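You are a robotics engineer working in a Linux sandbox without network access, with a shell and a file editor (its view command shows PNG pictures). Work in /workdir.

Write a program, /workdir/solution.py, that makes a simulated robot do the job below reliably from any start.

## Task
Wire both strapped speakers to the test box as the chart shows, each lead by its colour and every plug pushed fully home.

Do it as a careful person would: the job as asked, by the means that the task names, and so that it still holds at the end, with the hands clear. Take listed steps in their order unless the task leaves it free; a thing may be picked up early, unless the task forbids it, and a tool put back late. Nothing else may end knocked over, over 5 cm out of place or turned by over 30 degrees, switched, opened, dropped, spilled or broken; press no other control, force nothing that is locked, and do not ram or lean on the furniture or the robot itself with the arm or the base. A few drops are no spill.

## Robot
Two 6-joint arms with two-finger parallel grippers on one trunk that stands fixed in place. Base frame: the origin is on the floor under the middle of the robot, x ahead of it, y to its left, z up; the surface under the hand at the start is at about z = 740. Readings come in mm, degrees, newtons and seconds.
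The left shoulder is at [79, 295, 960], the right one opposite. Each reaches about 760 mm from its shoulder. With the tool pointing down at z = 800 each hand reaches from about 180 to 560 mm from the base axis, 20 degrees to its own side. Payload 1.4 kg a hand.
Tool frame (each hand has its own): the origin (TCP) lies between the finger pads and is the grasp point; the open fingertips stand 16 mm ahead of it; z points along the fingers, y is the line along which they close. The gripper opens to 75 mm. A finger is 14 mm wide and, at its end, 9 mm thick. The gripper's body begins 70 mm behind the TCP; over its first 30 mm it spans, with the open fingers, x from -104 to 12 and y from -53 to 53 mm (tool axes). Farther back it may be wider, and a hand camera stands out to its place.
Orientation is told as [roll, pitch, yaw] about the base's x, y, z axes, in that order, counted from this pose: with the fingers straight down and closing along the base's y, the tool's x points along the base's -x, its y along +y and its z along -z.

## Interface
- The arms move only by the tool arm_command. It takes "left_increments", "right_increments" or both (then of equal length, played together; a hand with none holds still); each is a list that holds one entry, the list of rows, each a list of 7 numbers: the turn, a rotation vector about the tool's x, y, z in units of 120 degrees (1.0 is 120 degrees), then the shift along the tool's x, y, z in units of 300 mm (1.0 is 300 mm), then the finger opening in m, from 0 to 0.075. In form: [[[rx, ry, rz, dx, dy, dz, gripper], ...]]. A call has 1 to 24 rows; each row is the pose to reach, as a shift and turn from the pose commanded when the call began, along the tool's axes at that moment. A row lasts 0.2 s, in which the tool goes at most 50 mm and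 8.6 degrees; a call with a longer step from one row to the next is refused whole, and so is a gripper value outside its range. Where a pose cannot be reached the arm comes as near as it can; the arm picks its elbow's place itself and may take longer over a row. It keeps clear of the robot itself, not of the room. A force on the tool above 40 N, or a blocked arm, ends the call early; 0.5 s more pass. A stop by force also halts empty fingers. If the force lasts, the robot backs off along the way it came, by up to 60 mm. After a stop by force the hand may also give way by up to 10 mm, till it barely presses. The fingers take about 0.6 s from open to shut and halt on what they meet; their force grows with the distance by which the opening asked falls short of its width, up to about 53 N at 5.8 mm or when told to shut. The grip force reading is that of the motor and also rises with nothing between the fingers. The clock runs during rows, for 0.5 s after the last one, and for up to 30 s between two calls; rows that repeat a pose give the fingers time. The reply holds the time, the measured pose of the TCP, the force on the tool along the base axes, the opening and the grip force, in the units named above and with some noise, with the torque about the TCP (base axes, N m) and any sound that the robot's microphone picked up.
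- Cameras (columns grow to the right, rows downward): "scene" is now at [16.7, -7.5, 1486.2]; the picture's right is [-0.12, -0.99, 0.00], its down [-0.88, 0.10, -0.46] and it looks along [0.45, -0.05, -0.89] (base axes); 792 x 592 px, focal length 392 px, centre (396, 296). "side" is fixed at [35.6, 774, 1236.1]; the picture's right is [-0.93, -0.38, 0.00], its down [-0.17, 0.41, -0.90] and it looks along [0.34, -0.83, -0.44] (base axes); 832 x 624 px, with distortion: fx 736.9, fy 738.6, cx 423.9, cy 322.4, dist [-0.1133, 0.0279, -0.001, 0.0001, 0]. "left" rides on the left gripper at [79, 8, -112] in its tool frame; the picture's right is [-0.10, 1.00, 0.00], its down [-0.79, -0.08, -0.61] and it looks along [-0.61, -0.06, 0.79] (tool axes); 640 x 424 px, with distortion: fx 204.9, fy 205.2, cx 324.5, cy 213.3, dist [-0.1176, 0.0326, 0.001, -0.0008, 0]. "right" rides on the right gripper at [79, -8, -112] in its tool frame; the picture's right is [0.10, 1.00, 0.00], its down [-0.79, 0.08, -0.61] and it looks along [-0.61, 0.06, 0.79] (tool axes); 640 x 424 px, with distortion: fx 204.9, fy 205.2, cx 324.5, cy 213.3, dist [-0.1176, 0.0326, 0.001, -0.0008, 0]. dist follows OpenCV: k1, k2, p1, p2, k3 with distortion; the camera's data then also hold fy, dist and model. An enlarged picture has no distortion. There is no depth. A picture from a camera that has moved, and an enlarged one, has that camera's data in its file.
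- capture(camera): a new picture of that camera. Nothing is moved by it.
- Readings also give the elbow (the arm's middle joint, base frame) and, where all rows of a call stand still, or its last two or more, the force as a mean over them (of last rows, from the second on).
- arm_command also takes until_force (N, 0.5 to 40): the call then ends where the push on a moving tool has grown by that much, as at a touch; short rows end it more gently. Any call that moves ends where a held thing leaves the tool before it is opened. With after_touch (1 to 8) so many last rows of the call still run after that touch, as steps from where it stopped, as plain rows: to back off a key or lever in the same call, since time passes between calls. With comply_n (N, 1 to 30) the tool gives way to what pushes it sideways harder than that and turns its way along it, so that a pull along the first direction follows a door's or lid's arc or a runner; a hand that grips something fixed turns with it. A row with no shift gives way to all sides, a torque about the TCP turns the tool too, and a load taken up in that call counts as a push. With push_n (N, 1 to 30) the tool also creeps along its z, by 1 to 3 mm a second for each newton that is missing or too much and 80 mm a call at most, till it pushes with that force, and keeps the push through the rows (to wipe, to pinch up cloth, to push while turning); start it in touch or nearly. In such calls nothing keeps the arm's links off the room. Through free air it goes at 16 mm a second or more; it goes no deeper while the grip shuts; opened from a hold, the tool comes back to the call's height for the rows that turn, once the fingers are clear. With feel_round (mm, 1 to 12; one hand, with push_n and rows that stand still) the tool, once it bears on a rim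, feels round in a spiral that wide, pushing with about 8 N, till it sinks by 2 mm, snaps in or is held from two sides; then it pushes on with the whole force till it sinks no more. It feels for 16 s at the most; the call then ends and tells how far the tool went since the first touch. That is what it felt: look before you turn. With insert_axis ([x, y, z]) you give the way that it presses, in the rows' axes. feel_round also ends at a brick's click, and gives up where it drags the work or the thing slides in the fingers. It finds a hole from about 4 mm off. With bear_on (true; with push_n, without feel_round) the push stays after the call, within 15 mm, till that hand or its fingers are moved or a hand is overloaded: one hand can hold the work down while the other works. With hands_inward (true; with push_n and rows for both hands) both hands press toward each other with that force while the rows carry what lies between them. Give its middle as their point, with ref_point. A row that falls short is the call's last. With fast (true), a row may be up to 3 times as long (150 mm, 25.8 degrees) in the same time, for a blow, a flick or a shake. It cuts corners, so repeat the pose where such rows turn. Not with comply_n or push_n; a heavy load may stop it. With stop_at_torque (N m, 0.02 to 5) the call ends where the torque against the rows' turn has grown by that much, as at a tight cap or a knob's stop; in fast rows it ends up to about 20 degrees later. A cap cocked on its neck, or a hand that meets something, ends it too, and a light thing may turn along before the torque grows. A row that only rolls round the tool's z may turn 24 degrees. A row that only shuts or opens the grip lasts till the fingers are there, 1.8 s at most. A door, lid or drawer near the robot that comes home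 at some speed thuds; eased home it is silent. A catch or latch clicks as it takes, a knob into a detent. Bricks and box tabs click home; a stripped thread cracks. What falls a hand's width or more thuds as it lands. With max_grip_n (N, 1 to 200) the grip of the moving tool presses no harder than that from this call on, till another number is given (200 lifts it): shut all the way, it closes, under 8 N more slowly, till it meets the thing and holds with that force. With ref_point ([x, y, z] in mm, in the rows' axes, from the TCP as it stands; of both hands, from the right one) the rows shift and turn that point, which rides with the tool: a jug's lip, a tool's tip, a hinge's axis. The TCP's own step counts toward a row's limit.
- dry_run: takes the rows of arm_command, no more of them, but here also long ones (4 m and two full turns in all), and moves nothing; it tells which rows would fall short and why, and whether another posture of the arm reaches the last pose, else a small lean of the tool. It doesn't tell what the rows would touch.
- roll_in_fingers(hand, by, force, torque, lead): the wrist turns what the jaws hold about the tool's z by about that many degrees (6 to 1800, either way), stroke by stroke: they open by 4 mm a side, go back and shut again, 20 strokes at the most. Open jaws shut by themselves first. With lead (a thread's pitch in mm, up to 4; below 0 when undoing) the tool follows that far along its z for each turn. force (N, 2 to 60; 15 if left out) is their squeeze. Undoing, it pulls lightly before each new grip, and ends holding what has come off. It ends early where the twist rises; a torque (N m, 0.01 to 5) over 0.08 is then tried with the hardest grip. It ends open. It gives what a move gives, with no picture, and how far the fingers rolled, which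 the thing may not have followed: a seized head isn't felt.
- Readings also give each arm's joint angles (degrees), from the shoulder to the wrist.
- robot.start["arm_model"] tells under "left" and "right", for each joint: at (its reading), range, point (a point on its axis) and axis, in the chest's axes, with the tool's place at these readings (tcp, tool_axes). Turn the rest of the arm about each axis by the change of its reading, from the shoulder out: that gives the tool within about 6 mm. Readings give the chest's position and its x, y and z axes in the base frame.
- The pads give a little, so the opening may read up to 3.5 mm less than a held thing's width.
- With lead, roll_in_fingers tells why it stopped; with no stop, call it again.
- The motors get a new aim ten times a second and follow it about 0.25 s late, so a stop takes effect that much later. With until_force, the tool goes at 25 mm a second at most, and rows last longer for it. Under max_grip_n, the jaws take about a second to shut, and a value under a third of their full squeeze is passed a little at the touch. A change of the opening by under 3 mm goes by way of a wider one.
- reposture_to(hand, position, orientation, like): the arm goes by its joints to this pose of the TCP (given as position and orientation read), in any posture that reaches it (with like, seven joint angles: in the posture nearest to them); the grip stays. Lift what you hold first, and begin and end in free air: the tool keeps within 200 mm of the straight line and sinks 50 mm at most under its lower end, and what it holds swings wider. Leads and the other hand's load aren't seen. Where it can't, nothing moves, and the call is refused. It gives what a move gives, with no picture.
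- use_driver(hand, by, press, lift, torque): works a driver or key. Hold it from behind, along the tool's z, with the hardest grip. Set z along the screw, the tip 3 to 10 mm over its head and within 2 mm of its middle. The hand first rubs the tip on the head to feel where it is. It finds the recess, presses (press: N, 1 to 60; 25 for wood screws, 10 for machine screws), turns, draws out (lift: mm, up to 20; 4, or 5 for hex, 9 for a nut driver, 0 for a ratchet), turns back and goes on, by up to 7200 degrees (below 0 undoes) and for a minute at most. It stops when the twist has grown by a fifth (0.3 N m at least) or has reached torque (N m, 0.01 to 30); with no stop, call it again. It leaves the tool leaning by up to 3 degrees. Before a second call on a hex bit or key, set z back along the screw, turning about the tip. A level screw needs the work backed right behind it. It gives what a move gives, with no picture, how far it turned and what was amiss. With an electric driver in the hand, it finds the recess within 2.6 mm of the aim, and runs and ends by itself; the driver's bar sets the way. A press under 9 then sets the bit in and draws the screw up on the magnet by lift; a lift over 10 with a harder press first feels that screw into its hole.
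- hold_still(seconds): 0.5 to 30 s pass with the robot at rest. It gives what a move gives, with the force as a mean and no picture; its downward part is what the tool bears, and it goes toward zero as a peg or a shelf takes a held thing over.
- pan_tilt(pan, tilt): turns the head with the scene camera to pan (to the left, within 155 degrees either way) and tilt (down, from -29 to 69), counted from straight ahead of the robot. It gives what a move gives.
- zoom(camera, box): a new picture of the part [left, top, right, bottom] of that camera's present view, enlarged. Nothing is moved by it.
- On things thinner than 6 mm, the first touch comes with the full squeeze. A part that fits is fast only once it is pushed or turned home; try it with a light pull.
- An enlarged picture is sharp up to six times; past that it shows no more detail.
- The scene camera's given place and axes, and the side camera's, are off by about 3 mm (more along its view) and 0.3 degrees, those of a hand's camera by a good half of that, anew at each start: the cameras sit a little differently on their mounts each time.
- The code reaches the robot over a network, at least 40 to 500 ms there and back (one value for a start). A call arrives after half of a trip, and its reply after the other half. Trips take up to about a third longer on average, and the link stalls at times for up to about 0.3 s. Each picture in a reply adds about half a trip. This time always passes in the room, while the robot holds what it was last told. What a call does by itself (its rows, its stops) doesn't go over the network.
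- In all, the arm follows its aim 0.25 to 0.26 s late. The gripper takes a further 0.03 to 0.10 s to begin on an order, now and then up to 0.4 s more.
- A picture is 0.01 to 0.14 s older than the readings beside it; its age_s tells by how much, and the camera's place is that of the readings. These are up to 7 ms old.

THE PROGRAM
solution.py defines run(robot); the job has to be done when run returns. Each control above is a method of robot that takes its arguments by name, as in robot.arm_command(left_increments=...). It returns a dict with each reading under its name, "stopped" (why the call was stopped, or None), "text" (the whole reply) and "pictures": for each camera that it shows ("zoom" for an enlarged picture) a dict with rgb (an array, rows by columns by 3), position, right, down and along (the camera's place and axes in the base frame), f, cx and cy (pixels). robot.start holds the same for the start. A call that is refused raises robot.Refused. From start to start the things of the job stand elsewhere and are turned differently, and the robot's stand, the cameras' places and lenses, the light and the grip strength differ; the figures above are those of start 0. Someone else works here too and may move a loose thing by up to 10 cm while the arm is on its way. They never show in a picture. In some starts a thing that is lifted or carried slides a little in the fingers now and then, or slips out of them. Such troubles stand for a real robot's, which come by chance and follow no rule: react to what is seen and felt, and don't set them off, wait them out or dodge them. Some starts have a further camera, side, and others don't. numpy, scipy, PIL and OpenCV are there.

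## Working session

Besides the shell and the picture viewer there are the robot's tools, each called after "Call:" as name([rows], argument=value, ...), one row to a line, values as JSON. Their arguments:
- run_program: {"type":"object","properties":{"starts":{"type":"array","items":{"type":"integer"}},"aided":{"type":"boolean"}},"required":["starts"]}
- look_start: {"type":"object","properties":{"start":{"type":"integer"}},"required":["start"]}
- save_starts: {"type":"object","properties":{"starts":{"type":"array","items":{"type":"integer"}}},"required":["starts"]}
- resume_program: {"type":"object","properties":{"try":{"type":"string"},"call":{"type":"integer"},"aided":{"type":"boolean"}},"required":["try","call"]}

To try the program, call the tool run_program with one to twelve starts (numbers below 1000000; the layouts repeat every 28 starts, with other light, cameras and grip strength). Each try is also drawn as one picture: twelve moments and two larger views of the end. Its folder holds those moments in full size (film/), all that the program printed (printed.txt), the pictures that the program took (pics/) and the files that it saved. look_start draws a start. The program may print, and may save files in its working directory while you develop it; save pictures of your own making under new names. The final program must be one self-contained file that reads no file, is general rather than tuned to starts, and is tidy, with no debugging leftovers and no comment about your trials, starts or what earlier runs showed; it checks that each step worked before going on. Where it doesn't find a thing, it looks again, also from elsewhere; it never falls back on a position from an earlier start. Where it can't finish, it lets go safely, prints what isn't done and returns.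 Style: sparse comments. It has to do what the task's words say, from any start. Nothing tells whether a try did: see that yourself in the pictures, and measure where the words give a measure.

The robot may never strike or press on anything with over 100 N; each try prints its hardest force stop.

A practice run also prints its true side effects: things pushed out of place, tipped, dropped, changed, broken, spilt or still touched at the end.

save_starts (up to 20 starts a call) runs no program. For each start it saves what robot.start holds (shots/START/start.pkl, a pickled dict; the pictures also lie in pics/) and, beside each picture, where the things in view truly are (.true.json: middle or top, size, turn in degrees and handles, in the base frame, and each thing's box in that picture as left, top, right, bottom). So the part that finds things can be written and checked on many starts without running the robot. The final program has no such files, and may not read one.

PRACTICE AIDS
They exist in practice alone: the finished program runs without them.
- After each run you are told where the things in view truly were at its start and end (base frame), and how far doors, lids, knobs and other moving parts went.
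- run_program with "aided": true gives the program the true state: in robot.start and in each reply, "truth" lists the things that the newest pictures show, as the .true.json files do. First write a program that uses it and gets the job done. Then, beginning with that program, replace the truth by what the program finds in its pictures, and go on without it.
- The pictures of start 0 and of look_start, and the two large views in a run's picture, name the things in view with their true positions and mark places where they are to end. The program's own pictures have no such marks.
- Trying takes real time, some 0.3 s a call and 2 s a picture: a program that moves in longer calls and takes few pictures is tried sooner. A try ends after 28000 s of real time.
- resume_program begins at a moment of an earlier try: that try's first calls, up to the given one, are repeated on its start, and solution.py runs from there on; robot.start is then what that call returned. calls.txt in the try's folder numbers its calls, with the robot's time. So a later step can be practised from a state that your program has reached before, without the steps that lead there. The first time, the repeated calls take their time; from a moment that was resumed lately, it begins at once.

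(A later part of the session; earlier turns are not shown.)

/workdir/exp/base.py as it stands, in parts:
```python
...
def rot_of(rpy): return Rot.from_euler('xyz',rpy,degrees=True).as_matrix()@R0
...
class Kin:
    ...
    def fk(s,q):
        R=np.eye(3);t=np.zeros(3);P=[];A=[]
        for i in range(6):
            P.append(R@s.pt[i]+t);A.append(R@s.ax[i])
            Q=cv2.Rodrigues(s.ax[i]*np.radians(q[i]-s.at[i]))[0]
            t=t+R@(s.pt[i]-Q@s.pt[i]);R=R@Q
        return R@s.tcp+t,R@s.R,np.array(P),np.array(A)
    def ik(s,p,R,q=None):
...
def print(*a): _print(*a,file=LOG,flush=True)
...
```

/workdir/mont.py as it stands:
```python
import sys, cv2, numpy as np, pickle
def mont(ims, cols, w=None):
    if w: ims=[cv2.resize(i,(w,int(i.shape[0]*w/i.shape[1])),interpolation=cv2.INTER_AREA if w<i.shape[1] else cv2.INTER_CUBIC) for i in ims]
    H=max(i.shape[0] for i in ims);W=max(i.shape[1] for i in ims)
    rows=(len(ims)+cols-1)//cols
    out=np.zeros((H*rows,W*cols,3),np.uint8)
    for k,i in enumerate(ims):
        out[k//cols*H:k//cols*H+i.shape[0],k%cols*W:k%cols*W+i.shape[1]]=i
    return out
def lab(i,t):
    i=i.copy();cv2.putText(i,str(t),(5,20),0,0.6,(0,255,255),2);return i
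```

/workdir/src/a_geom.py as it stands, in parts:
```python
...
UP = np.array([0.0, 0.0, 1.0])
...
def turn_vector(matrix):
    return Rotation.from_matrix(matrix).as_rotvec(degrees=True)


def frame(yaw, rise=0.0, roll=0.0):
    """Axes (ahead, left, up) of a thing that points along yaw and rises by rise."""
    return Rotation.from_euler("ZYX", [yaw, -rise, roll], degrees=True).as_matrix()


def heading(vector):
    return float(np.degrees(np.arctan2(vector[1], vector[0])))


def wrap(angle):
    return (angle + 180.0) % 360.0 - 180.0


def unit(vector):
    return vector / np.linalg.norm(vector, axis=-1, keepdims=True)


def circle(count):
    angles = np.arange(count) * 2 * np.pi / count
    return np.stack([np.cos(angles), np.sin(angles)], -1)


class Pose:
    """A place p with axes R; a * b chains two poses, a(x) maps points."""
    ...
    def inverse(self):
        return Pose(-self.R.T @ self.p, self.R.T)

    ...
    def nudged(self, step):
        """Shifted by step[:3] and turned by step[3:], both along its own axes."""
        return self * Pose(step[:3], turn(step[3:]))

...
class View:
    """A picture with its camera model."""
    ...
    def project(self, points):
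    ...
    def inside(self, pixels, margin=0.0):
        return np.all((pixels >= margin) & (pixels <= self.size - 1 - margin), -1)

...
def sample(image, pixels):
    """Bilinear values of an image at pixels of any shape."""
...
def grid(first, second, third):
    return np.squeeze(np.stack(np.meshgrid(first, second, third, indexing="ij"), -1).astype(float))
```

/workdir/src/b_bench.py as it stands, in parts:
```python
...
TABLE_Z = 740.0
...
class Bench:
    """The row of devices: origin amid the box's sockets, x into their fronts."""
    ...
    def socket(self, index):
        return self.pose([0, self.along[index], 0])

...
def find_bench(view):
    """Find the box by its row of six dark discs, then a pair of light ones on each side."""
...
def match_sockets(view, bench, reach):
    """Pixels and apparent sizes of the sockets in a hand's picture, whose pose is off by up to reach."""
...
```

```bash
cd /workdir; cat > t5.py <<'E'
exec(open('src/a_geom.py').read());exec(open('src/b_bench.py').read())
import pickle,glob,time,sys,os
sys.path.insert(0,'exp'); from base import Kin,rot_of
np.set_printoptions(precision=2,suppress=True,linewidth=200)
def load(run,h):
    fn=f'{run}/obs_{h}.pkl'
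    L=pickle.load(open(run+'/log.pkl','rb')); st=pickle.load(open(run+'/start.pkl','rb')); p,R,al=pickle.load(open(run+'/bench.pkl','rb'))
    b=Bench(Pose(p,R),al); K=Kin(st['arm_model'][h],np.array(st['chest position'])); O=[]
    for l in L:
        if l[1]!=h: continue
        v=View(l[3]); T=Pose(l[4][h+'_position'],rot_of(l[4][h+'_orientation']))
        q=K.ik(T.p,T.R,np.array(l[4][h+'_joint angles'])[[0,1,3,4,5,6]])[0]
        m=match_sockets(v,b,32)
        O.append((l[0],v,T,T.inverse()*v.pose,q,m))
    return b,K,O
def fit(b,K,O,mode):
    def camera(x,o):
        _,v,T,M,q,m=o
        p,R,P,A=K.fk(q); dq=x[:6].copy()
        if mode>=1:
            g=np.array([np.cross(P[5]+R[:,2]*60-P[i],-UP)@A[i] for i in range(6)])/np.array([300,300,300,100,100,100])
            dq+=x[15:21]*g
        p2,R2,_,_=K.fk(q+dq)
        return (T*(Pose(p,R).inverse()*Pose(p2,R2))*M).nudged(x[6:12])
    def res(x):
        r=[]
        for o in O:
            o[1].pose=camera(x,o)
            for i,px,_ in o[5]: r+=list((o[1].project(b.socket(i)+x[12:15])-px)/.3)
        return np.r_[r,x/np.r_[[2]*6,[1.7]*3,[.2]*3,[3]*3,[1]*6]]
    s=least_squares(res,np.zeros(21),loss='cauchy',f_scale=3)
    r=res(s.x)[:-21]*.3
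    return s.x,r,camera
if __name__=='__main__':
  for run in sorted(glob.glob('runs/008*')):
    for h in ('left','right'):
        b,K,O=load(run,h)
        print(run,h,[len(o[5]) for o in O])
        for mode in (0,1):
            x,r,cam=fit(b,K,O,mode); print(' ',x[:6],x[6:12],x[12:15],x[15:] if mode else '','med',np.median(abs(r)).round(2),'p90',np.percentile(abs(r),90).round(2),'bad',int((abs(r)>3).sum()))
        k=0;s=[]
        for o in O:
            n=len(o[5]); 
            if n: s.append(o[0][-1]+str(r[k:k+2*n].reshape(-1,2).mean(0).round(1)))
            k+=2*n
        print('   ',' '.join(s[:16]))
E
python3 t5.py
```

```text
runs/008_start0 left [4, 5, 6, 6, 5, 6, 5, 5, 6, 6, 5, 5, 5, 5, 3, 4, 5, 7, 4, 2, 3, 4, 4, 2]
  [-0.25  1.32  0.11  0.9  -0.48 -0.79] [ 0.01  1.55 -1.61  0.04 -0.26 -0.13] [-8.31 -6.7  -6.31]  med 0.43 p90 1.54 bad 3
  [-0.58  0.19 -0.17  1.4  -0.48 -1.05] [-0.46  0.66 -0.37 -0.05 -0.23 -0.07] [-6.11 -5.01 -3.46] [-0.    0.52 -0.06  0.34  0.33  0.  ] med 0.45 p90 1.26 bad 3
    t[-0.4  0.3] t[1.7 0. ] t[0.4 0.1] b[0.7 0.3] b[-2.3 -0.5] b[-2.   0.2] b[-2. -1.] t[0.9 0.2] t[ 0.4 -0.3] t[-0.6  0. ] t[0.  0.4] t[0.8 0.5] b[0.2 0.3] b[-1.4 -0.8] b[-1.2  0. ] b[-1.3 -0.5]
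runs/008_start0 right [3, 3, 4, 3, 3, 4, 5, 5, 4, 2, 6, 6, 5, 4, 6, 6, 2, 7, 2, 2, 2, 3, 3, 4]
  [-0.76  1.    0.69 -0.09 -2.26  2.24] [ 0.83  6.6  -3.53  0.14  0.11  0.11] [-6.33 -2.45 -2.52]  med 0.39 p90 1.17 bad 2
  [-0.92 -0.73  0.37  0.95 -2.4   2.03] [ 2.18  5.92 -3.97  0.3   0.08  0.03] [-6.17 -1.98  3.92] [-0.    0.64 -0.09 -0.14 -0.5  -0.  ] med 0.35 p90 1.16 bad 2
    t[0.2 0.3] t[-0.   0.2] t[ 0.6 -0.1] b[ 1.6 -1.3] b[-0.1  0.4] b[-0.   0.5] b[-0.2 -0.6] t[-0.3 -0.6] t[1.1 0.1] t[0.5 0.8] t[-0.2  0.2] t[ 1.2 -0.1] b[ 1.1 -0.5] b[-0.6  0.3] b[-0.4  0.6] b[-0.2 -0.8]
runs/008_start4 left [4, 5, 5, 5, 5, 5, 4, 4, 5, 5, 5, 4, 4, 6, 4, 5, 2, 3, 3, 2, 4, 5, 2, 2]
  [-0.48  1.13 -0.12  0.7  -1.81  1.48] [-0.77  1.68 -0.61  0.1   0.16  0.13] [-5.39 -5.62 -3.9 ]  med 0.49 p90 1.19 bad 1
  [-0.88  0.65 -0.62  1.02 -1.91  1.12] [-1.01  1.08 -0.24  0.04  0.16  0.12] [-2.59 -3.71 -1.56] [-0.    0.28 -0.04  0.37 -0.15  0.  ] med 0.49 p90 1.1 bad 1
    t[-0.   0.2] t[2.  0.3] t[ 0.3 -0.2] b[0.7 0.6] b[-1.  -0.7] b[-0.8  0.2] b[-0.5 -0.9] t[1.1 0.5] t[ 0.2 -0. ] t[-0.   0.2] t[0.1 0.3] t[1.4 0.6] b[0.8 0.6] b[-0.6 -0.9] b[-0.6 -0.2] b[-0.3 -0.6]
runs/008_start4 right [8, 4, 5, 5, 4, 4, 4, 5, 6, 2, 6, 7, 8, 7, 6, 6, 5, 6, 2, 3, 3, 3, 3, 3]
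  [-0.38  0.99  1.07 -1.2  -1.8   1.27] [-1.22  4.71  0.81  0.32  0.    0.07] [-3.95  2.44 -5.87]  med 0.38 p90 1.58 bad 5
  [-0.6  -2.36  1.12  0.79 -2.    1.06] [ 1.99  1.13  2.01  0.38 -0.15 -0.17] [-4.88  3.67  3.94] [-0.    1.15 -0.79  0.23  0.5  -0.  ] med 0.3 p90 1.43 bad 6
    t[0.2 0.3] t[0.2 0.1] t[0.1 0.1] b[ 1.7 -1.6] b[-0.2  0.5] b[-0.2  0.2] b[-0.1 -0.5] t[-0.2 -0.2] t[ 1.4 -0.2] t[1.2 0.9] t[-0.4  0.2] t[ 1.5 -0.3] b[ 1.4 -0.2] b[-0.4  0.5] b[-0.4  2.9] b[-0.5 -0.7]
runs/008_start7 left [3, 3, 6, 5, 5, 6, 6, 6, 6, 6, 6, 7, 5, 6, 4, 7, 3, 2, 1, 0, 5, 4, 3, 3]
  [-0.77  1.61 -0.23 -1.76 -0.17 -2.3 ] [-1.19  2.13 -1.   -0.09 -0.14 -0.03] [ 4.94 -2.03 -6.82]  med 0.49 p90 1.48 bad 3
  [-0.42 -0.31 -0.09 -1.35 -0.45 -2.39] [-2.05 -1.91  0.52 -0.17  0.08  0.18] [ 1.88 -4.47 -3.63] [ 0.    0.48  0.15  0.13  0.07 -0.  ] med 0.5 p90 1.28 bad 2
    t[-0.1  0.3] t[2.6 0.1] t[1.8 0.3] b[1.6 0.4] b[-0.5 -0.5] b[-0.6 -0. ] b[-0.3 -0.7] t[1.5 0.3] t[0.4 0.2] t[-0.5  0. ] t[0.1 0.1] t[1.4 0.5] b[1.4 0.9] b[-0.6 -1.2] b[-0.7 -0.7] b[-0.7 -0.7]
runs/008_start7 right [3, 7, 3, 5, 4, 4, 6, 6, 7, 5, 5, 7, 7, 7, 7, 7, 6, 5, 2, 3, 4, 5, 4, 5]
  [-0.05  0.76  0.47 -0.48 -0.63  1.55] [ 1.63  4.14 -1.29 -0.2  -0.09 -0.11] [-6.71 -0.75 -1.1 ]  med 0.35 p90 1.08 bad 1
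  [-0.26 -2.13  0.87  0.86 -0.52  1.27] [ 3.4   4.   -1.25  0.05 -0.07 -0.14] [-6.79 -0.99  6.93] [-0.    1.2  -0.69 -0.02  0.28  0.  ] med 0.3 p90 0.93 bad 1
    t[0.1 0.6] t[-0.  0.] t[0.3 0.3] b[ 2.  -1.1] b[-0.1  0.4] b[0.1 0.5] b[-0.3 -0.5] t[-0.4 -0.2] t[0.8 0.2] t[0.4 0.3] t[-0.2  0.2] t[ 1.  -0.2] b[ 1.1 -0.2] b[-0.4  0.4] b[-0.2  0.4] b[-0.4 -0.5]
```

```bash
cd /workdir
cat > t6.py <<'E'
exec(open('src/a_geom.py').read())
import pickle,json
np.set_printoptions(precision=0,suppress=True,linewidth=200)
from collections import defaultdict
D=defaultdict(list)
for s in range(32):
    d=pickle.load(open(f'shots/{s}/start.pkl','rb'))
    for c in ('scene','side','left','right'):
        v=View(d['pictures'][c]); T=json.load(open(f'shots/{s}/pics/000_{c}.true.json'))['things']
        px=v.project(grid(np.arange(260,440,6),np.arange(-300,300,6),740).reshape(-1,3)); t=sample(v.rgb,px[v.inside(px)])
        t=t[t.sum(1)>np.percentile(t.sum(1),50)]; tab=np.median(t,0); D['table'].append(tab)
        if c=='side':
          for t in T:
            if 'plug' in t['name']:
                b=np.array(t['box']); p=sample(v.rgb,((b[:2]+b[2:])/2)[None])[0]
                if p.min()<.6*p.max(): D[t['name'].split()[0]].append(p); D['wb'+t['name'].split()[0]].append(p/tab*[170,158,125])
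for k,a in sorted(D.items()):
    a=np.array(a,np.float32); h=cv2.cvtColor(a[None]/255,cv2.COLOR_RGB2HSV)[0]; h[:,0]=(h[:,0]+60)%360-60; h[:,1:]*=100
    print(k,len(a),np.median(a,0),'H',np.percentile(h[:,0],[0,3,50,97,100]),'S',np.percentile(h[:,1],[0,3,50,97,100]),'V',np.percentile(h[:,2],[0,3,50,97,100]))
E
python3 t6.py
```

```text
Traceback (most recent call last):
  File "/workdir/t6.py", line 15, in <module>
    b=np.array(t['box']); p=sample(v.rgb,((b[:2]+b[2:])/2)[None])[0]
               ~^^^^^^^
KeyError: 'box'
```

```bash
cd /workdir; sed -i "s/if 'plug' in t\['name'\]:/if 'plug' in t['name'] and 'box' in t:/" t6.py; python3 t6.py
```

```text
blue 64 [ 45.  78. 155.] H [221. 222. 223. 226. 226.] S [54. 57. 71. 78. 82.] V [38. 43. 61. 87. 91.]
green 61 [37. 90. 46.] H [114. 124. 132. 139. 140.] S [49. 51. 62. 72. 80.] V [16. 19. 35. 55. 61.]
red 63 [143.  45.  40.] H [0. 1. 3. 5. 6.] S [59. 63. 72. 83. 83.] V [34. 35. 56. 80. 84.]
table 128 [155. 148. 122.] H [34. 35. 44. 63. 81.] S [11. 12. 23. 31. 37.] V [31. 51. 61. 85. 92.]
wbblue 64 [ 50.  86. 171.] H [221. 221. 222. 224. 225.] S [55. 56. 70. 75. 78.] V [39. 42. 67. 78. 79.]
wbgreen 61 [ 43. 109.  55.] H [114. 126. 130. 134. 134.] S [49. 51. 62. 72. 79.] V [20. 20. 43. 56. 59.]
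wbred 63 [155.  49.  43.] H [2. 3. 4. 5. 6.] S [61. 66. 74. 83. 86.] V [40. 41. 61. 78. 80.]
wbyellow 63 [189. 151.  36.] H [43. 43. 45. 49. 51.] S [74. 76. 82. 94. 97.] V [ 52.  53.  74.  96. 102.]
yellow 63 [168. 138.  32.] H [43. 43. 46. 50. 50.] S [71. 74. 80. 94. 97.] V [ 42.  47.  66.  98. 100.]
```

```bash
cd /workdir; cat > src/c_plug.py <<'E'
# ---------------------------------------------------------------- plugs

# Hue, its tolerance and the least saturation of each lead's colour.
COLOURS = {"red": (3, 13, 0.45), "yellow": (46, 9, 0.58), "green": (130, 28, 0.34), "blue": (223, 16, 0.42)}
BODY = np.array([13.0, 7.0, 7.0])
BODY_ROUNDING = 2.0
SLEEVE = [(-13.0, 4.5), (-25.0, 3.0)]
PIN_LENGTH = {"audio": 14.0, "power": 10.0}


def colour_mask(rgb, colour):
    hue, tolerance, saturation = COLOURS[colour]
    hsv = cv2.cvtColor(np.asarray(rgb, np.float32).reshape(-1, 1, 3), cv2.COLOR_RGB2HSV).reshape(rgb.shape)
    return ((np.abs(wrap(hsv[..., 0] - hue)) < tolerance) & (hsv[..., 1] > saturation)
            & (hsv[..., 1] * hsv[..., 2] > 12))


def plug_parts():
    """Surface points of a plug's body and of the sleeve behind it; x runs toward the pin."""
    steps = np.radians(np.arange(0, 91, 15))
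    corner = np.array([[np.cos(a), np.sin(a) * np.cos(b), np.sin(a) * np.sin(b)] for a in steps for b in steps])
    corner = BODY - BODY_ROUNDING + BODY_ROUNDING * corner
    body = np.concatenate([corner * signs for signs in itertools.product((1, -1), repeat=3)])
    return body, np.concatenate([np.c_[np.full(20, x), r * circle(20)] for x, r in SLEEVE])


PLUG_PARTS = plug_parts()


def plug_outline(view, pose):
    """Points of the plug that lie on its outline in the view, with the outline's normals."""
    hulls = [ConvexHull(view.project(pose(part))) for part in PLUG_PARTS]
    points, normals = [], []
    for part, hull, other in zip(PLUG_PARTS, hulls, hulls[::-1]):
        loop = np.r_[hull.vertices, hull.vertices[0]]
        run = np.r_[0, np.cumsum(np.linalg.norm(np.diff(hull.points[loop], axis=0), axis=1))]
        at = np.arange(0, run[-1], hulls[0].area / 120)
        edge = np.searchsorted(run, at, "right") - 1
        share = ((at - run[edge]) / (run[edge + 1] - run[edge]))[:, None]
        places = part[loop[edge]] * (1 - share) + part[loop[edge + 1]] * share
        along = unit(hull.points[loop[edge + 1]] - hull.points[loop[edge]])
        outside = (view.project(pose(places)) @ other.equations[:, :2].T + other.equations[:, 2]).max(1)
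        keep = (outside > hulls[0].area / 100) & (places[:, 0] > SLEEVE[1][0] + 0.5)
        points.append(places[keep])
        normals.append(np.c_[along[:, 1], -along[:, 0]][keep])
    return np.concatenate(points), np.concatenate(normals)


def outline_edges(view, colour, pixels, normals, reach):
    """How far out along each normal the colour ends; nan where it doesn't end nearby."""
    steps = np.arange(-reach - 3, reach + 3.01, 0.5)
    lines = pixels[:, None] + steps[:, None] * normals[:, None]
    side = normals[:, None, ::-1] * [1, -1]
    profile = np.mean([sample(view.rgb, lines + k * side) for k in (-1, 0, 1)], 0)
    mask = colour_mask(profile, colour) & view.inside(lines)
    ends = mask[:, 3:-4] & mask[:, :-7] & ~mask[:, 4:-3] & ~mask[:, 7:] & view.inside(lines[:, 7:])
    middle = (steps[3:-4] + steps[4:-3]) / 2
    first = middle[np.where(ends, np.abs(middle), np.inf).argmin(1)]
    change = np.diff(profile, axis=1)
    change = np.linalg.norm(change - 0.7 * change.mean(2, keepdims=True), axis=2) ** 2 + 1e-6
    between = (steps[1:] + steps[:-1]) / 2
    for _ in range(2):
        weight = change * np.exp(-0.5 * ((between - first[:, None]) / 1.5) ** 2)
        first = (weight * between).sum(1) / weight.sum(1)
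    return np.where(ends.any(1), first, np.nan)


def fit_plug(view, colour, start, prior, spread, reach=4.0):
    """Fit a plug's outline. spread says how far each of its six freedoms may lie from prior.

    Returns the pose and the share of the outline that was found in place.
    """
    pose = start
    per_mm = view.f[0] / ((pose.p - view.pose.p) @ view.pose.R[:, 2])
    floor = max(0.6, 0.12 * per_mm)
    for span in reach * per_mm * np.array([1, 1, 0.6, 0.4, 0.25, 0.15, 0.1, 0.1]):
        points, normals = plug_outline(view, pose)
        pixels = view.project(pose(points))
        offsets = outline_edges(view, colour, pixels, normals, max(span, 2.0))
        found = np.isfinite(offsets)
        if found.sum() < 15:
            return pose, 0.0
        slopes = np.stack([((view.project(pose.nudged(0.05 * e)(points)) - pixels) * normals).sum(1) / 0.05
                           for e in np.eye(6)], 1)[found]
        away = np.r_[(prior.p - pose.p) @ pose.R, turn_vector(pose.R.T @ prior.R)]
        scale = max(span / 3, floor)
        step = np.zeros(6)
        for _ in range(4):
            trust = 1 / np.sqrt(1 + ((offsets[found] - slopes @ step) / scale) ** 2) / (2 * scale)
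            step = np.linalg.lstsq(np.r_[slopes * trust[:, None], np.diag(1 / np.array(spread))],
                                   np.r_[offsets[found] * trust, away / spread], rcond=None)[0]
        pose = pose.nudged(step)
    return pose, np.sum(np.abs(offsets[found] - slopes @ step) < 2.2 * floor) / len(points)


def plug_likeness(view, mask, centres, axes):
    """How like a plug the mask looks at each centre, from 0 to 1."""
    def share(points):
        return sample(mask, view.project(centres[..., None, :] + points @ axes.T)).mean(-1)

    sight = unit((centres.reshape(-1, 3).mean(0) - view.pose.p) @ axes)
    across = np.linalg.svd(sight[None])[2][1:]
    flat = PLUG_PARTS[0] @ across.T
    hull = ConvexHull(flat)
    rays = circle(20) @ np.linalg.cholesky(np.cov(flat.T)).T
    rim = rays * (-hull.equations[:, 2] / np.maximum(rays @ hull.equations[:, :2].T, 1e-9)).min(1)[:, None]
    body = share(np.r_[rim - 1.8 * unit(rim), 0.4 * rim[::4]] @ across)
    around = share((rim + 2.2 * unit(rim)) @ across)
    sleeve = share(np.r_[grid([-16, -19, -22], [-2, 2], 0).reshape(-1, 3), grid([-25, -28, -31], 0, 0)])
    return body ** 2 * (1 - 0.7 * around) * (0.3 + 0.7 * sleeve)


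def lying_plugs(view, colour, xs, ys, yaws=range(0, 360, 10)):
    """Poses of the plugs of one colour on the table, the likeliest first."""
    mask = colour_mask(cv2.GaussianBlur(view.rgb, (0, 0), 0.6), colour).astype(np.float32)
    plane = grid(xs, ys, TABLE_Z + BODY[2])
    pixels = view.project(plane)
    above = ((sample(mask, pixels) > 0.5) & view.inside(pixels)).astype(np.uint8)
    depth = cv2.distanceTransform(np.pad(above, 1), cv2.DIST_L2, 5)[1:-1, 1:-1]
    cores = (depth > 5.0) & (depth >= ndimage.maximum_filter(depth, 9) - 1.0)
    labels, count = ndimage.label(ndimage.binary_dilation(cores, iterations=2))
    plugs = []
    for label in range(1, min(count, 12) + 1):
        centres = plane[ndimage.binary_dilation(labels == label, iterations=2)]
        centres = centres[::1 + len(centres) // 400]
        scores = np.array([plug_likeness(view, mask, centres, frame(yaw)) for yaw in yaws])
        for _ in range(2):
            way, place = np.unravel_index(scores.argmax(), scores.shape)
            if scores[way, place] > 0.5:
                plugs.append((scores[way, place], Pose(centres[place], frame(yaws[way]))))
            scores[:, np.linalg.norm(centres - centres[place], axis=1) < 13] = 0
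    kept = []
    for score, pose in sorted(plugs, key=lambda plug: -plug[0]):
        if all(np.linalg.norm(pose.p - other.p) > 13 for _, other in kept):
            kept.append((score, pose))
    return kept


E
cat > dv.py <<'E'
import glob as _g
for _f in sorted(_g.glob('/workdir/src/[a-y]_*.py')): exec(compile(open(_f).read(),_f,'exec'))
import pickle,glob,time,sys,os,json
from mont import mont,lab
np.set_printoptions(precision=2,suppress=True,linewidth=200)
def drawplug(v,pose,colour=None,size=300):
    pts,n=plug_outline(v,pose); px=v.project(pose(pts)); c=px.mean(0); r=np.abs(px-c).max()*1.4; k=size/2/r
    im=cv2.warpAffine(v.rgb[:,:,::-1].astype(np.uint8),np.array([[k,0,size/2-k*c[0]],[0,k,size/2-k*c[1]]]),(size,size),flags=cv2.INTER_CUBIC)
    for q in (px-c)*k+size/2: cv2.circle(im,tuple(int(round(a*16)) for a in q),12,(255,255,255),-1,cv2.LINE_AA,4)
    return im
E
cat > t7.py <<'E'
exec(open('dv.py').read())
for f in sorted(glob.glob('runs/004_*/log.pkl')):
    L=pickle.load(open(f,'rb')); t=time.time(); v=View(L[1][3]); b=find_bench(v); s=f.split('start')[1].split('/')[0]
    T=[t for t in L[1][4]['truth'] if 'plug' in t['name']]; out=[]; t=time.time()
    for col in COLOURS:
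        for sc,p in lying_plugs(v,col,np.arange(150,b.pose.p[0]),np.arange(-450.,450)):
            q,sh=fit_plug(v,col,p,p,[3,3,.1,.1,.1,15],2.5)
            tt=min((x for x in T if col in x['name']),key=lambda x:np.linalg.norm(x['centre']-q.p))
            out.append(f"{col[0]}{sc:.2f}/{sh:.2f}:{heading(q.R[:,0]):.0f},{np.linalg.norm(tt['centre']-q.p):.0f}")
    print(s,' '.join(out),round(time.time()-t,1))
L=pickle.load(open('runs/007_start0/log.pkl','rb')); ims=[]
for i in (1,3,4,5):
    v=View(L[i][3])
    for col,c,yw in (('blue',(427,85),-50),('blue',(386,61),-50),('yellow',(393,-16),85)):
        R=lying_plugs(v,col,np.arange(-20.,20)+c[0],np.arange(-20.,20)+c[1],range(yw-30,yw+31,10))
        if R:
            p=R[0][1]; q,sh=fit_plug(v,col,p,p,[5,5,5,5,5,15],2.5); print(i,col,round(R[0][0],2),q.p,Rotation.from_matrix(q.R).as_euler('ZYX',degrees=True),sh); ims.append(lab(drawplug(v,q,size=400),i))
cv2.imwrite('viz/a.png',mont(ims,5))
E
python3 t7.py
```

```text
Traceback (most recent call last):
  File "/workdir/t7.py", line 7, in <module>
    q,sh=fit_plug(v,col,p,p,[3,3,.1,.1,.1,15],2.5)
         ~~~~~~~~^^^^^^^^^^^^^^^^^^^^^^^^^^^^^^^^^
  File "/workdir/src/c_plug.py", line 77, in fit_plug
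    points, normals = plug_outline(view, pose)
                      ~~~~~~~~~~~~^^^^^^^^^^^^
  File "/workdir/src/c_plug.py", line 39, in plug_outline
    share = ((at - run[edge]) / (run[edge + 1] - run[edge]))[:, None]
                                 ~~~^^^^^^^^^^
IndexError: index 51 is out of bounds for axis 0 with size 51
```

View /workdir/viz/a.png

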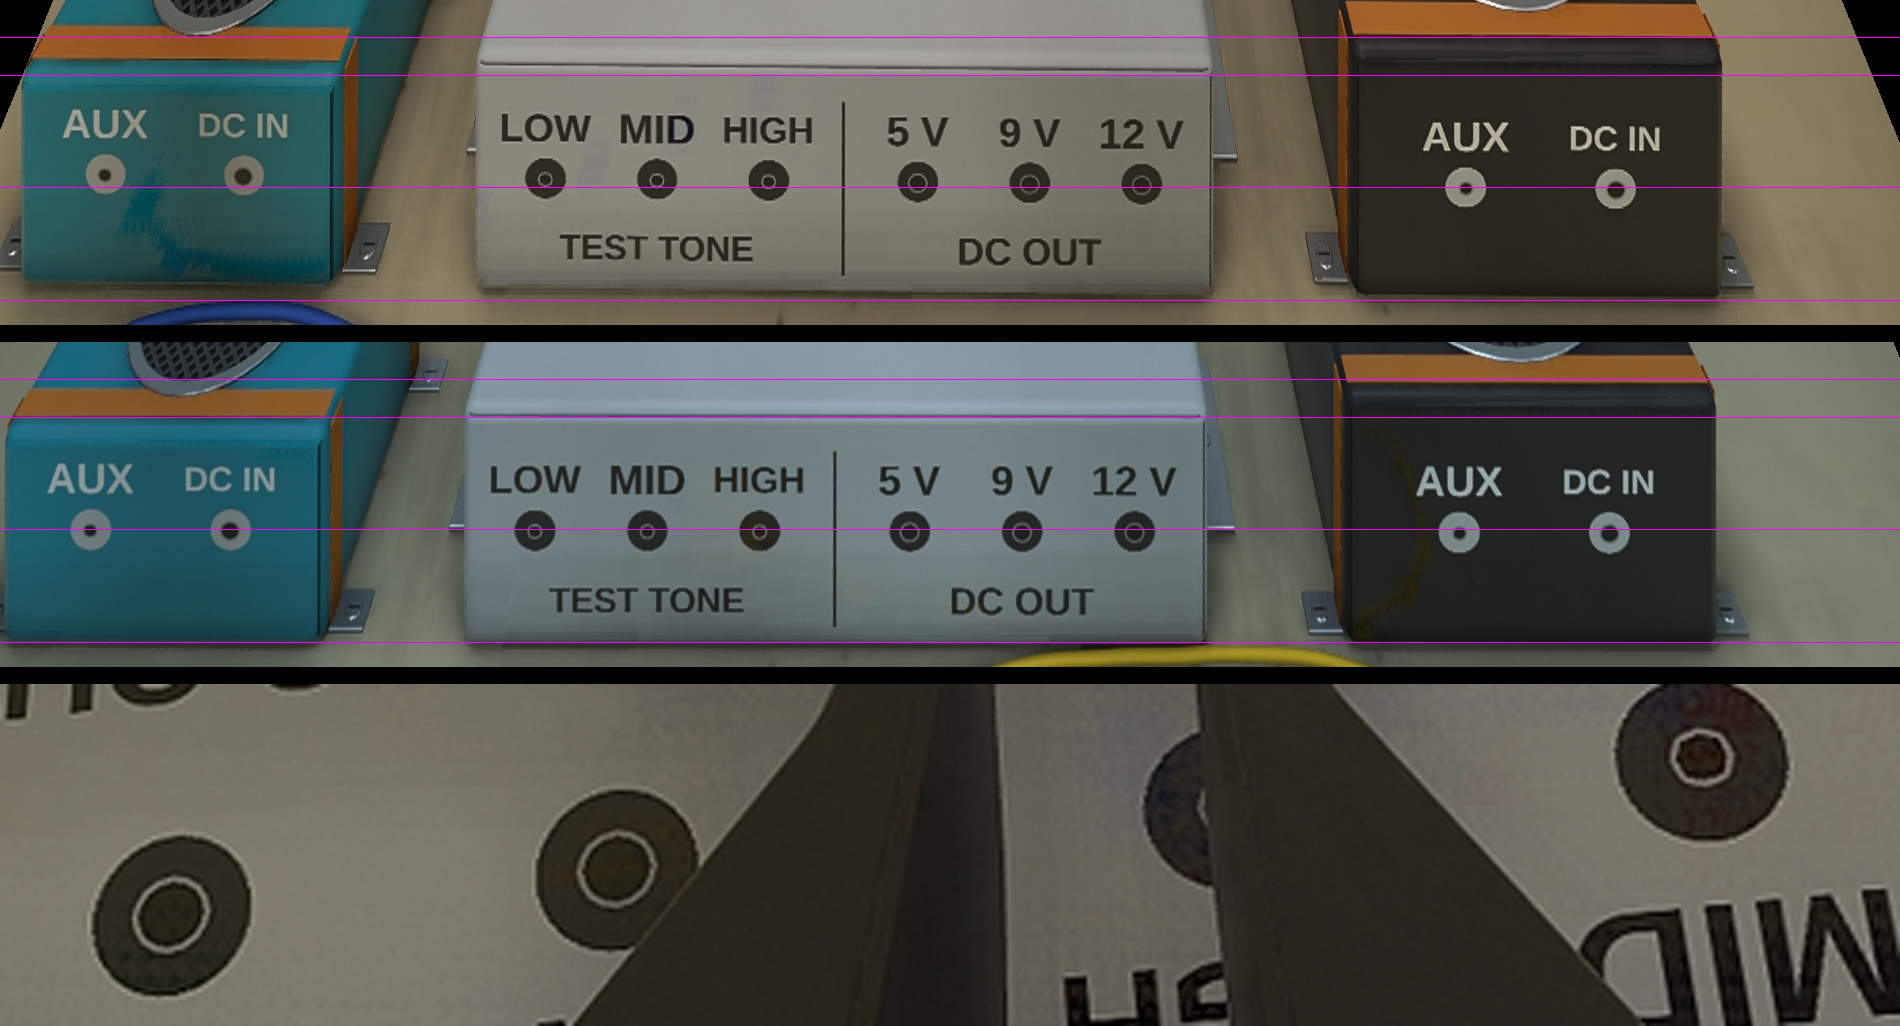

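```bash
cd /workdir; sed -i 's/at = np.arange(0, run\[-1\], hulls/at = np.arange(0, run[-1] - 1e-6, hulls/' src/c_plug.py; echo "if os.path.exists('viz/a.png'): os.remove('viz/a.png')" >> dv.py; python3 t7.py
```

```text
1 r0.76/0.98:-93,4 r0.74/0.76:-102,4 y0.70/0.72:85,5 y0.63/0.71:86,4 g0.71/0.89:121,6 g0.69/0.84:121,6 b0.76/1.00:-56,5 b0.74/0.96:-50,4 1.8
13 r0.78/0.75:-100,6 r0.75/0.73:-100,6 y0.78/0.71:86,4 y0.78/0.69:79,7 g0.78/0.98:99,5 g0.64/0.83:98,6 b0.63/1.00:-104,6 b0.62/1.00:-104,6 1.7
17 r0.81/0.85:-51,6 r0.78/0.84:-51,6 y0.88/0.79:59,5 y0.85/0.74:60,5 g0.70/0.77:84,4 g0.56/0.74:77,4 b0.68/1.00:-98,7 b0.66/1.00:-97,6 1.1
19 r0.85/0.96:-100,4 r0.79/0.74:-102,5 y0.83/0.64:102,6 y0.81/0.63:101,6 g0.64/0.77:58,6 g0.63/0.81:59,5 b0.63/0.98:-106,6 b0.57/0.96:-109,7 1.1
21 r0.80/0.99:-90,5 r0.77/1.00:-88,4 y0.61/0.95:110,6 y0.59/0.83:110,5 g0.74/0.96:113,3 g0.72/0.92:114,2 b0.80/0.86:-125,4 b0.78/1.00:-125,4 1.1
23 r0.72/1.00:-84,6 r0.69/0.92:-83,6 y0.66/0.76:71,6 y0.62/0.72:79,6 g0.70/0.93:70,4 g0.68/0.85:69,5 b0.63/0.97:-76,8 b0.60/0.99:-79,8 1.1
26 r0.84/1.00:-93,4 r0.79/0.83:-91,3 y0.79/0.83:70,5 y0.78/0.86:71,5 g0.83/1.00:90,4 g0.69/0.98:107,3 b0.76/0.99:-61,7 b0.71/0.99:-61,7 1.2
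3 r0.84/0.76:-102,6 y0.75/0.82:73,5 y0.73/0.85:72,4 g0.79/0.80:103,7 g0.77/0.75:103,7 b0.77/1.00:-112,4 b0.73/1.00:-111,5 1.0
4 r0.89/1.00:-118,1 r0.83/0.99:-123,0 y0.85/0.95:64,1 y0.82/1.00:66,1 g0.73/0.95:97,2 g0.72/1.00:97,1 b0.75/1.00:-93,3 b0.74/1.00:-97,3 1.2
5 r0.76/0.84:-62,6 r0.75/0.85:-62,6 y0.84/0.93:81,6 y0.79/0.99:81,5 g0.85/1.00:49,6 g0.76/0.91:50,6 b0.70/1.00:-119,6 b0.67/1.00:-120,5 1.7
7 r0.58/0.72:-117,3 y0.59/0.64:69,5 y0.57/0.70:76,5 g0.78/0.93:88,4 g0.64/0.73:89,4 b0.71/0.93:-122,6 b0.66/0.89:-121,7 1.1
8 r0.76/0.96:-91,5 r0.74/0.96:-92,6 y0.74/0.72:63,5 y0.63/0.72:61,4 g0.72/0.71:110,7 g0.66/0.75:109,7 b0.80/0.94:-49,4 b0.80/1.00:-60,4 1.2
1 blue 0.93 [429.67  79.57 746.36] [-49.01  -3.59  -1.74] 0.991869918699187
1 blue 0.66 [388.01  52.99 745.43] [-45.32  -3.98  -1.03] 0.7258064516129032
1 yellow 0.82 [397.47 -31.68 747.04] [97.51  4.9  -2.51] 0.8165137614678899
3 blue 0.92 [429.64  79.59 746.8 ] [-48.77  -2.8   -1.  ] 1.0
3 blue 0.86 [388.16  51.7  745.7 ] [-44.21  -3.8    0.04] 0.811965811965812
4 blue 0.72 [427.57  82.11 747.99] [-49.99  -0.44  -0.35] 0.5188679245283019
5 blue 0.69 [423.52  92.79 746.49] [-51.95   2.31  -2.83] 0.4392523364485981
5 blue 0.72 [382.82  69.59 746.75] [-47.69   2.71  -0.12] 0.5700934579439252
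5 yellow 0.81 [392.68 -17.15 743.72] [96.83 -0.61 -6.49] 0.6880733944954128
```

View /workdir/viz/a.png

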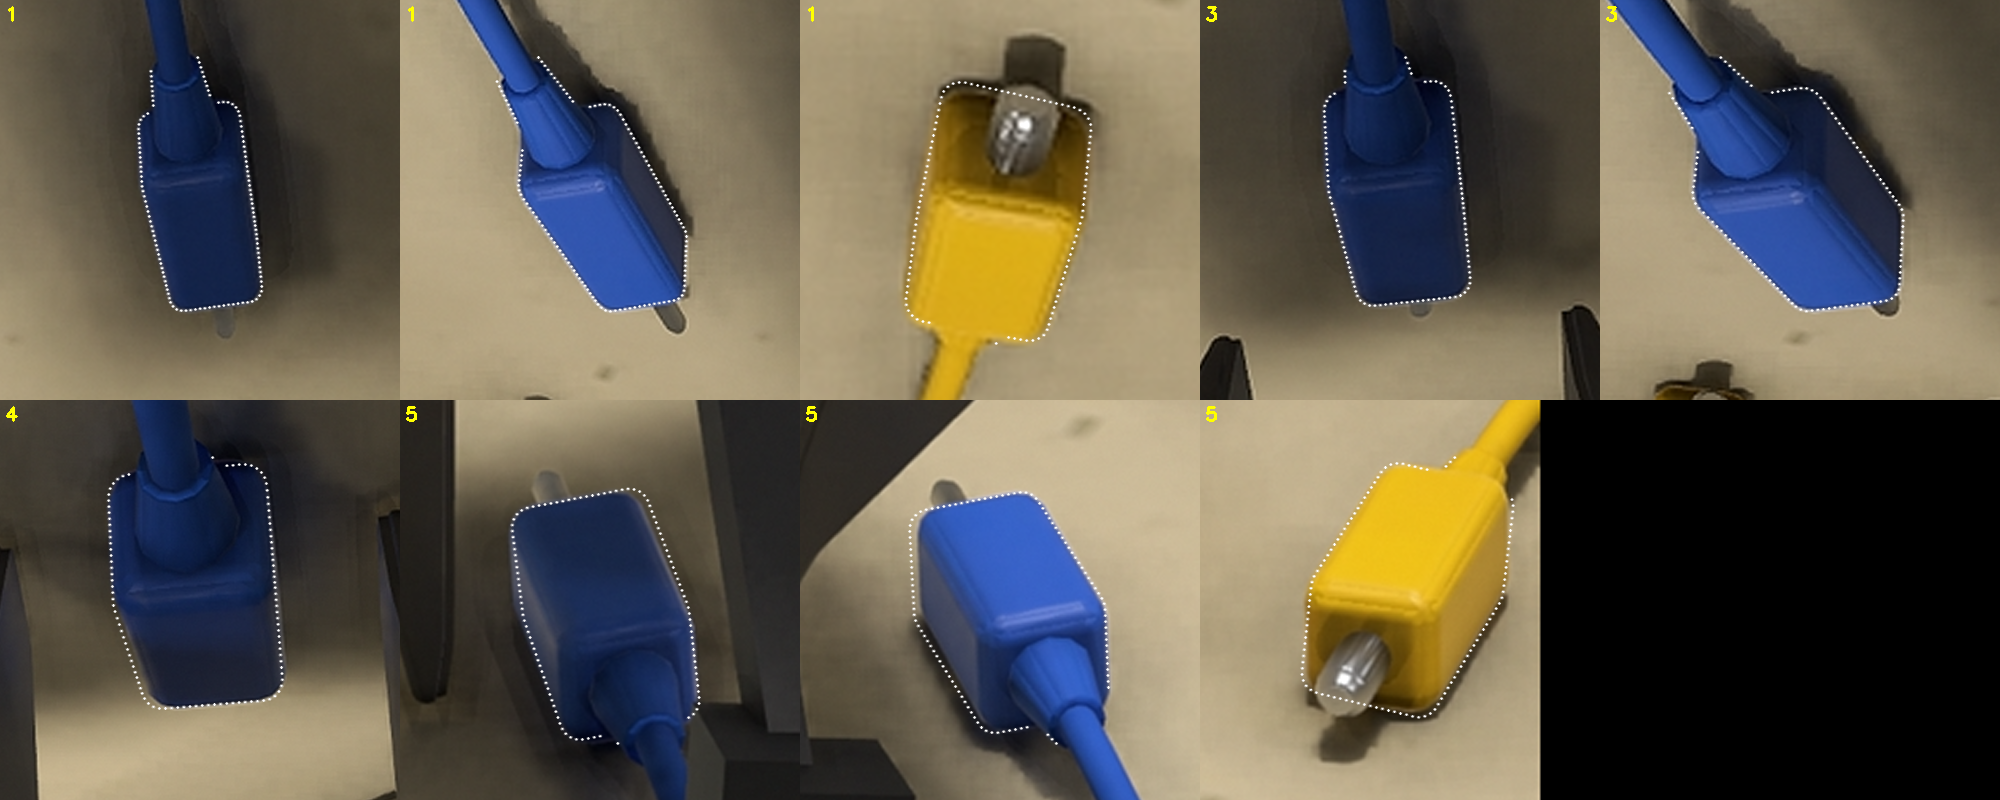

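```bash
cd /workdir; cat > t8.py <<'E'
exec(open('dv.py').read())
L=pickle.load(open('runs/007_start0/log.pkl','rb'))
cases=[(1,'blue',(429.7,79.6,746.4),-49),(1,'blue',(388,53,745.4),-46),(3,'blue',(429.6,79.6,746.8),-49),(3,'blue',(388,51.7,745.7),-45),(4,'blue',(427.6,82.1,748),-50),(5,'blue',(382.8,69.6,746.8),-48),(5,'yellow',(392.7,-17.1,743.7),97),(7,'blue',(382.8,69.6,746.8),-48)]
C=[(View(L[i][3]),c,Pose(p,frame(y))) for i,c,p,y in cases]
def ev(show=False):
    out=[];ims=[]
    for v,c,p in C:
        q,sh=fit_plug(v,c,p,p,[30,30,30,15,15,15],2.5); q,sh=fit_plug(v,c,q,p,[30,30,30,15,15,15],1.5)
        pts,n=plug_outline(v,q); o=outline_edges(v,c,v.project(q(pts)),n,3.)
        out.append(np.nanmean(np.minimum(abs(o),1.5)))
        if show: print(q.p,Rotation.from_matrix(q.R).as_euler('ZYX',degrees=True),sh,out[-1]); ims.append(drawplug(v,q,size=480))
    if show: cv2.imwrite('viz/a.png',mont(ims,4))
    return np.mean(out)
best=(9,)
for l in (12,13,14,15):
    row=[]
    for r in (2,2.5,3,3.5):
        BODY[0]=l; BODY_ROUNDING=r; SLEEVE=[(-l,4.8),(l-38,3.0)]; PLUG_PARTS=plug_parts(); e=ev(); row.append(e); best=min(best,(e,l,r))
    print(l,np.array(row))
_,l,r=best
BODY[0]=l; BODY_ROUNDING=r; SLEEVE=[(-l,4.8),(l-38,3.0)]; PLUG_PARTS=plug_parts(); ev(True)
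E
python3 t8.py
```

```text
12 [0.58 0.52 0.49 0.51]
13 [0.41 0.41 0.42 0.43]
14 [0.34 0.27 0.24 0.3 ]
15 [0.37 0.29 0.22 0.24]
[429.71  79.49 746.27] [-49.66   2.33  -0.57] 0.9907407407407407 0.12880456233523346
[386.96  56.26 748.36] [-50.95   5.15  -0.68] 0.719626168224299 0.15962015720875902
[428.76  80.71 747.67] [-49.45   1.55  -0.74] 1.0 0.1536107145365648
[386.59  56.71 748.82] [-50.41   3.61  -0.74] 0.7843137254901961 0.1399698323200085
[427.91  80.87 747.39] [-52.64   0.66  -0.44] 0.6261682242990654 0.4955138485777142
[390.03  53.93 736.11] [-50.36   5.01   0.2 ] 0.7314814814814815 0.18705223752750957
[396.77 -26.23 738.27] [98.27 -2.56  0.59] 0.8317757009345794 0.29502508436350183
[389.63  54.85 736.82] [-50.48   5.16   0.27] 0.7314814814814815 0.20079927015699311
```

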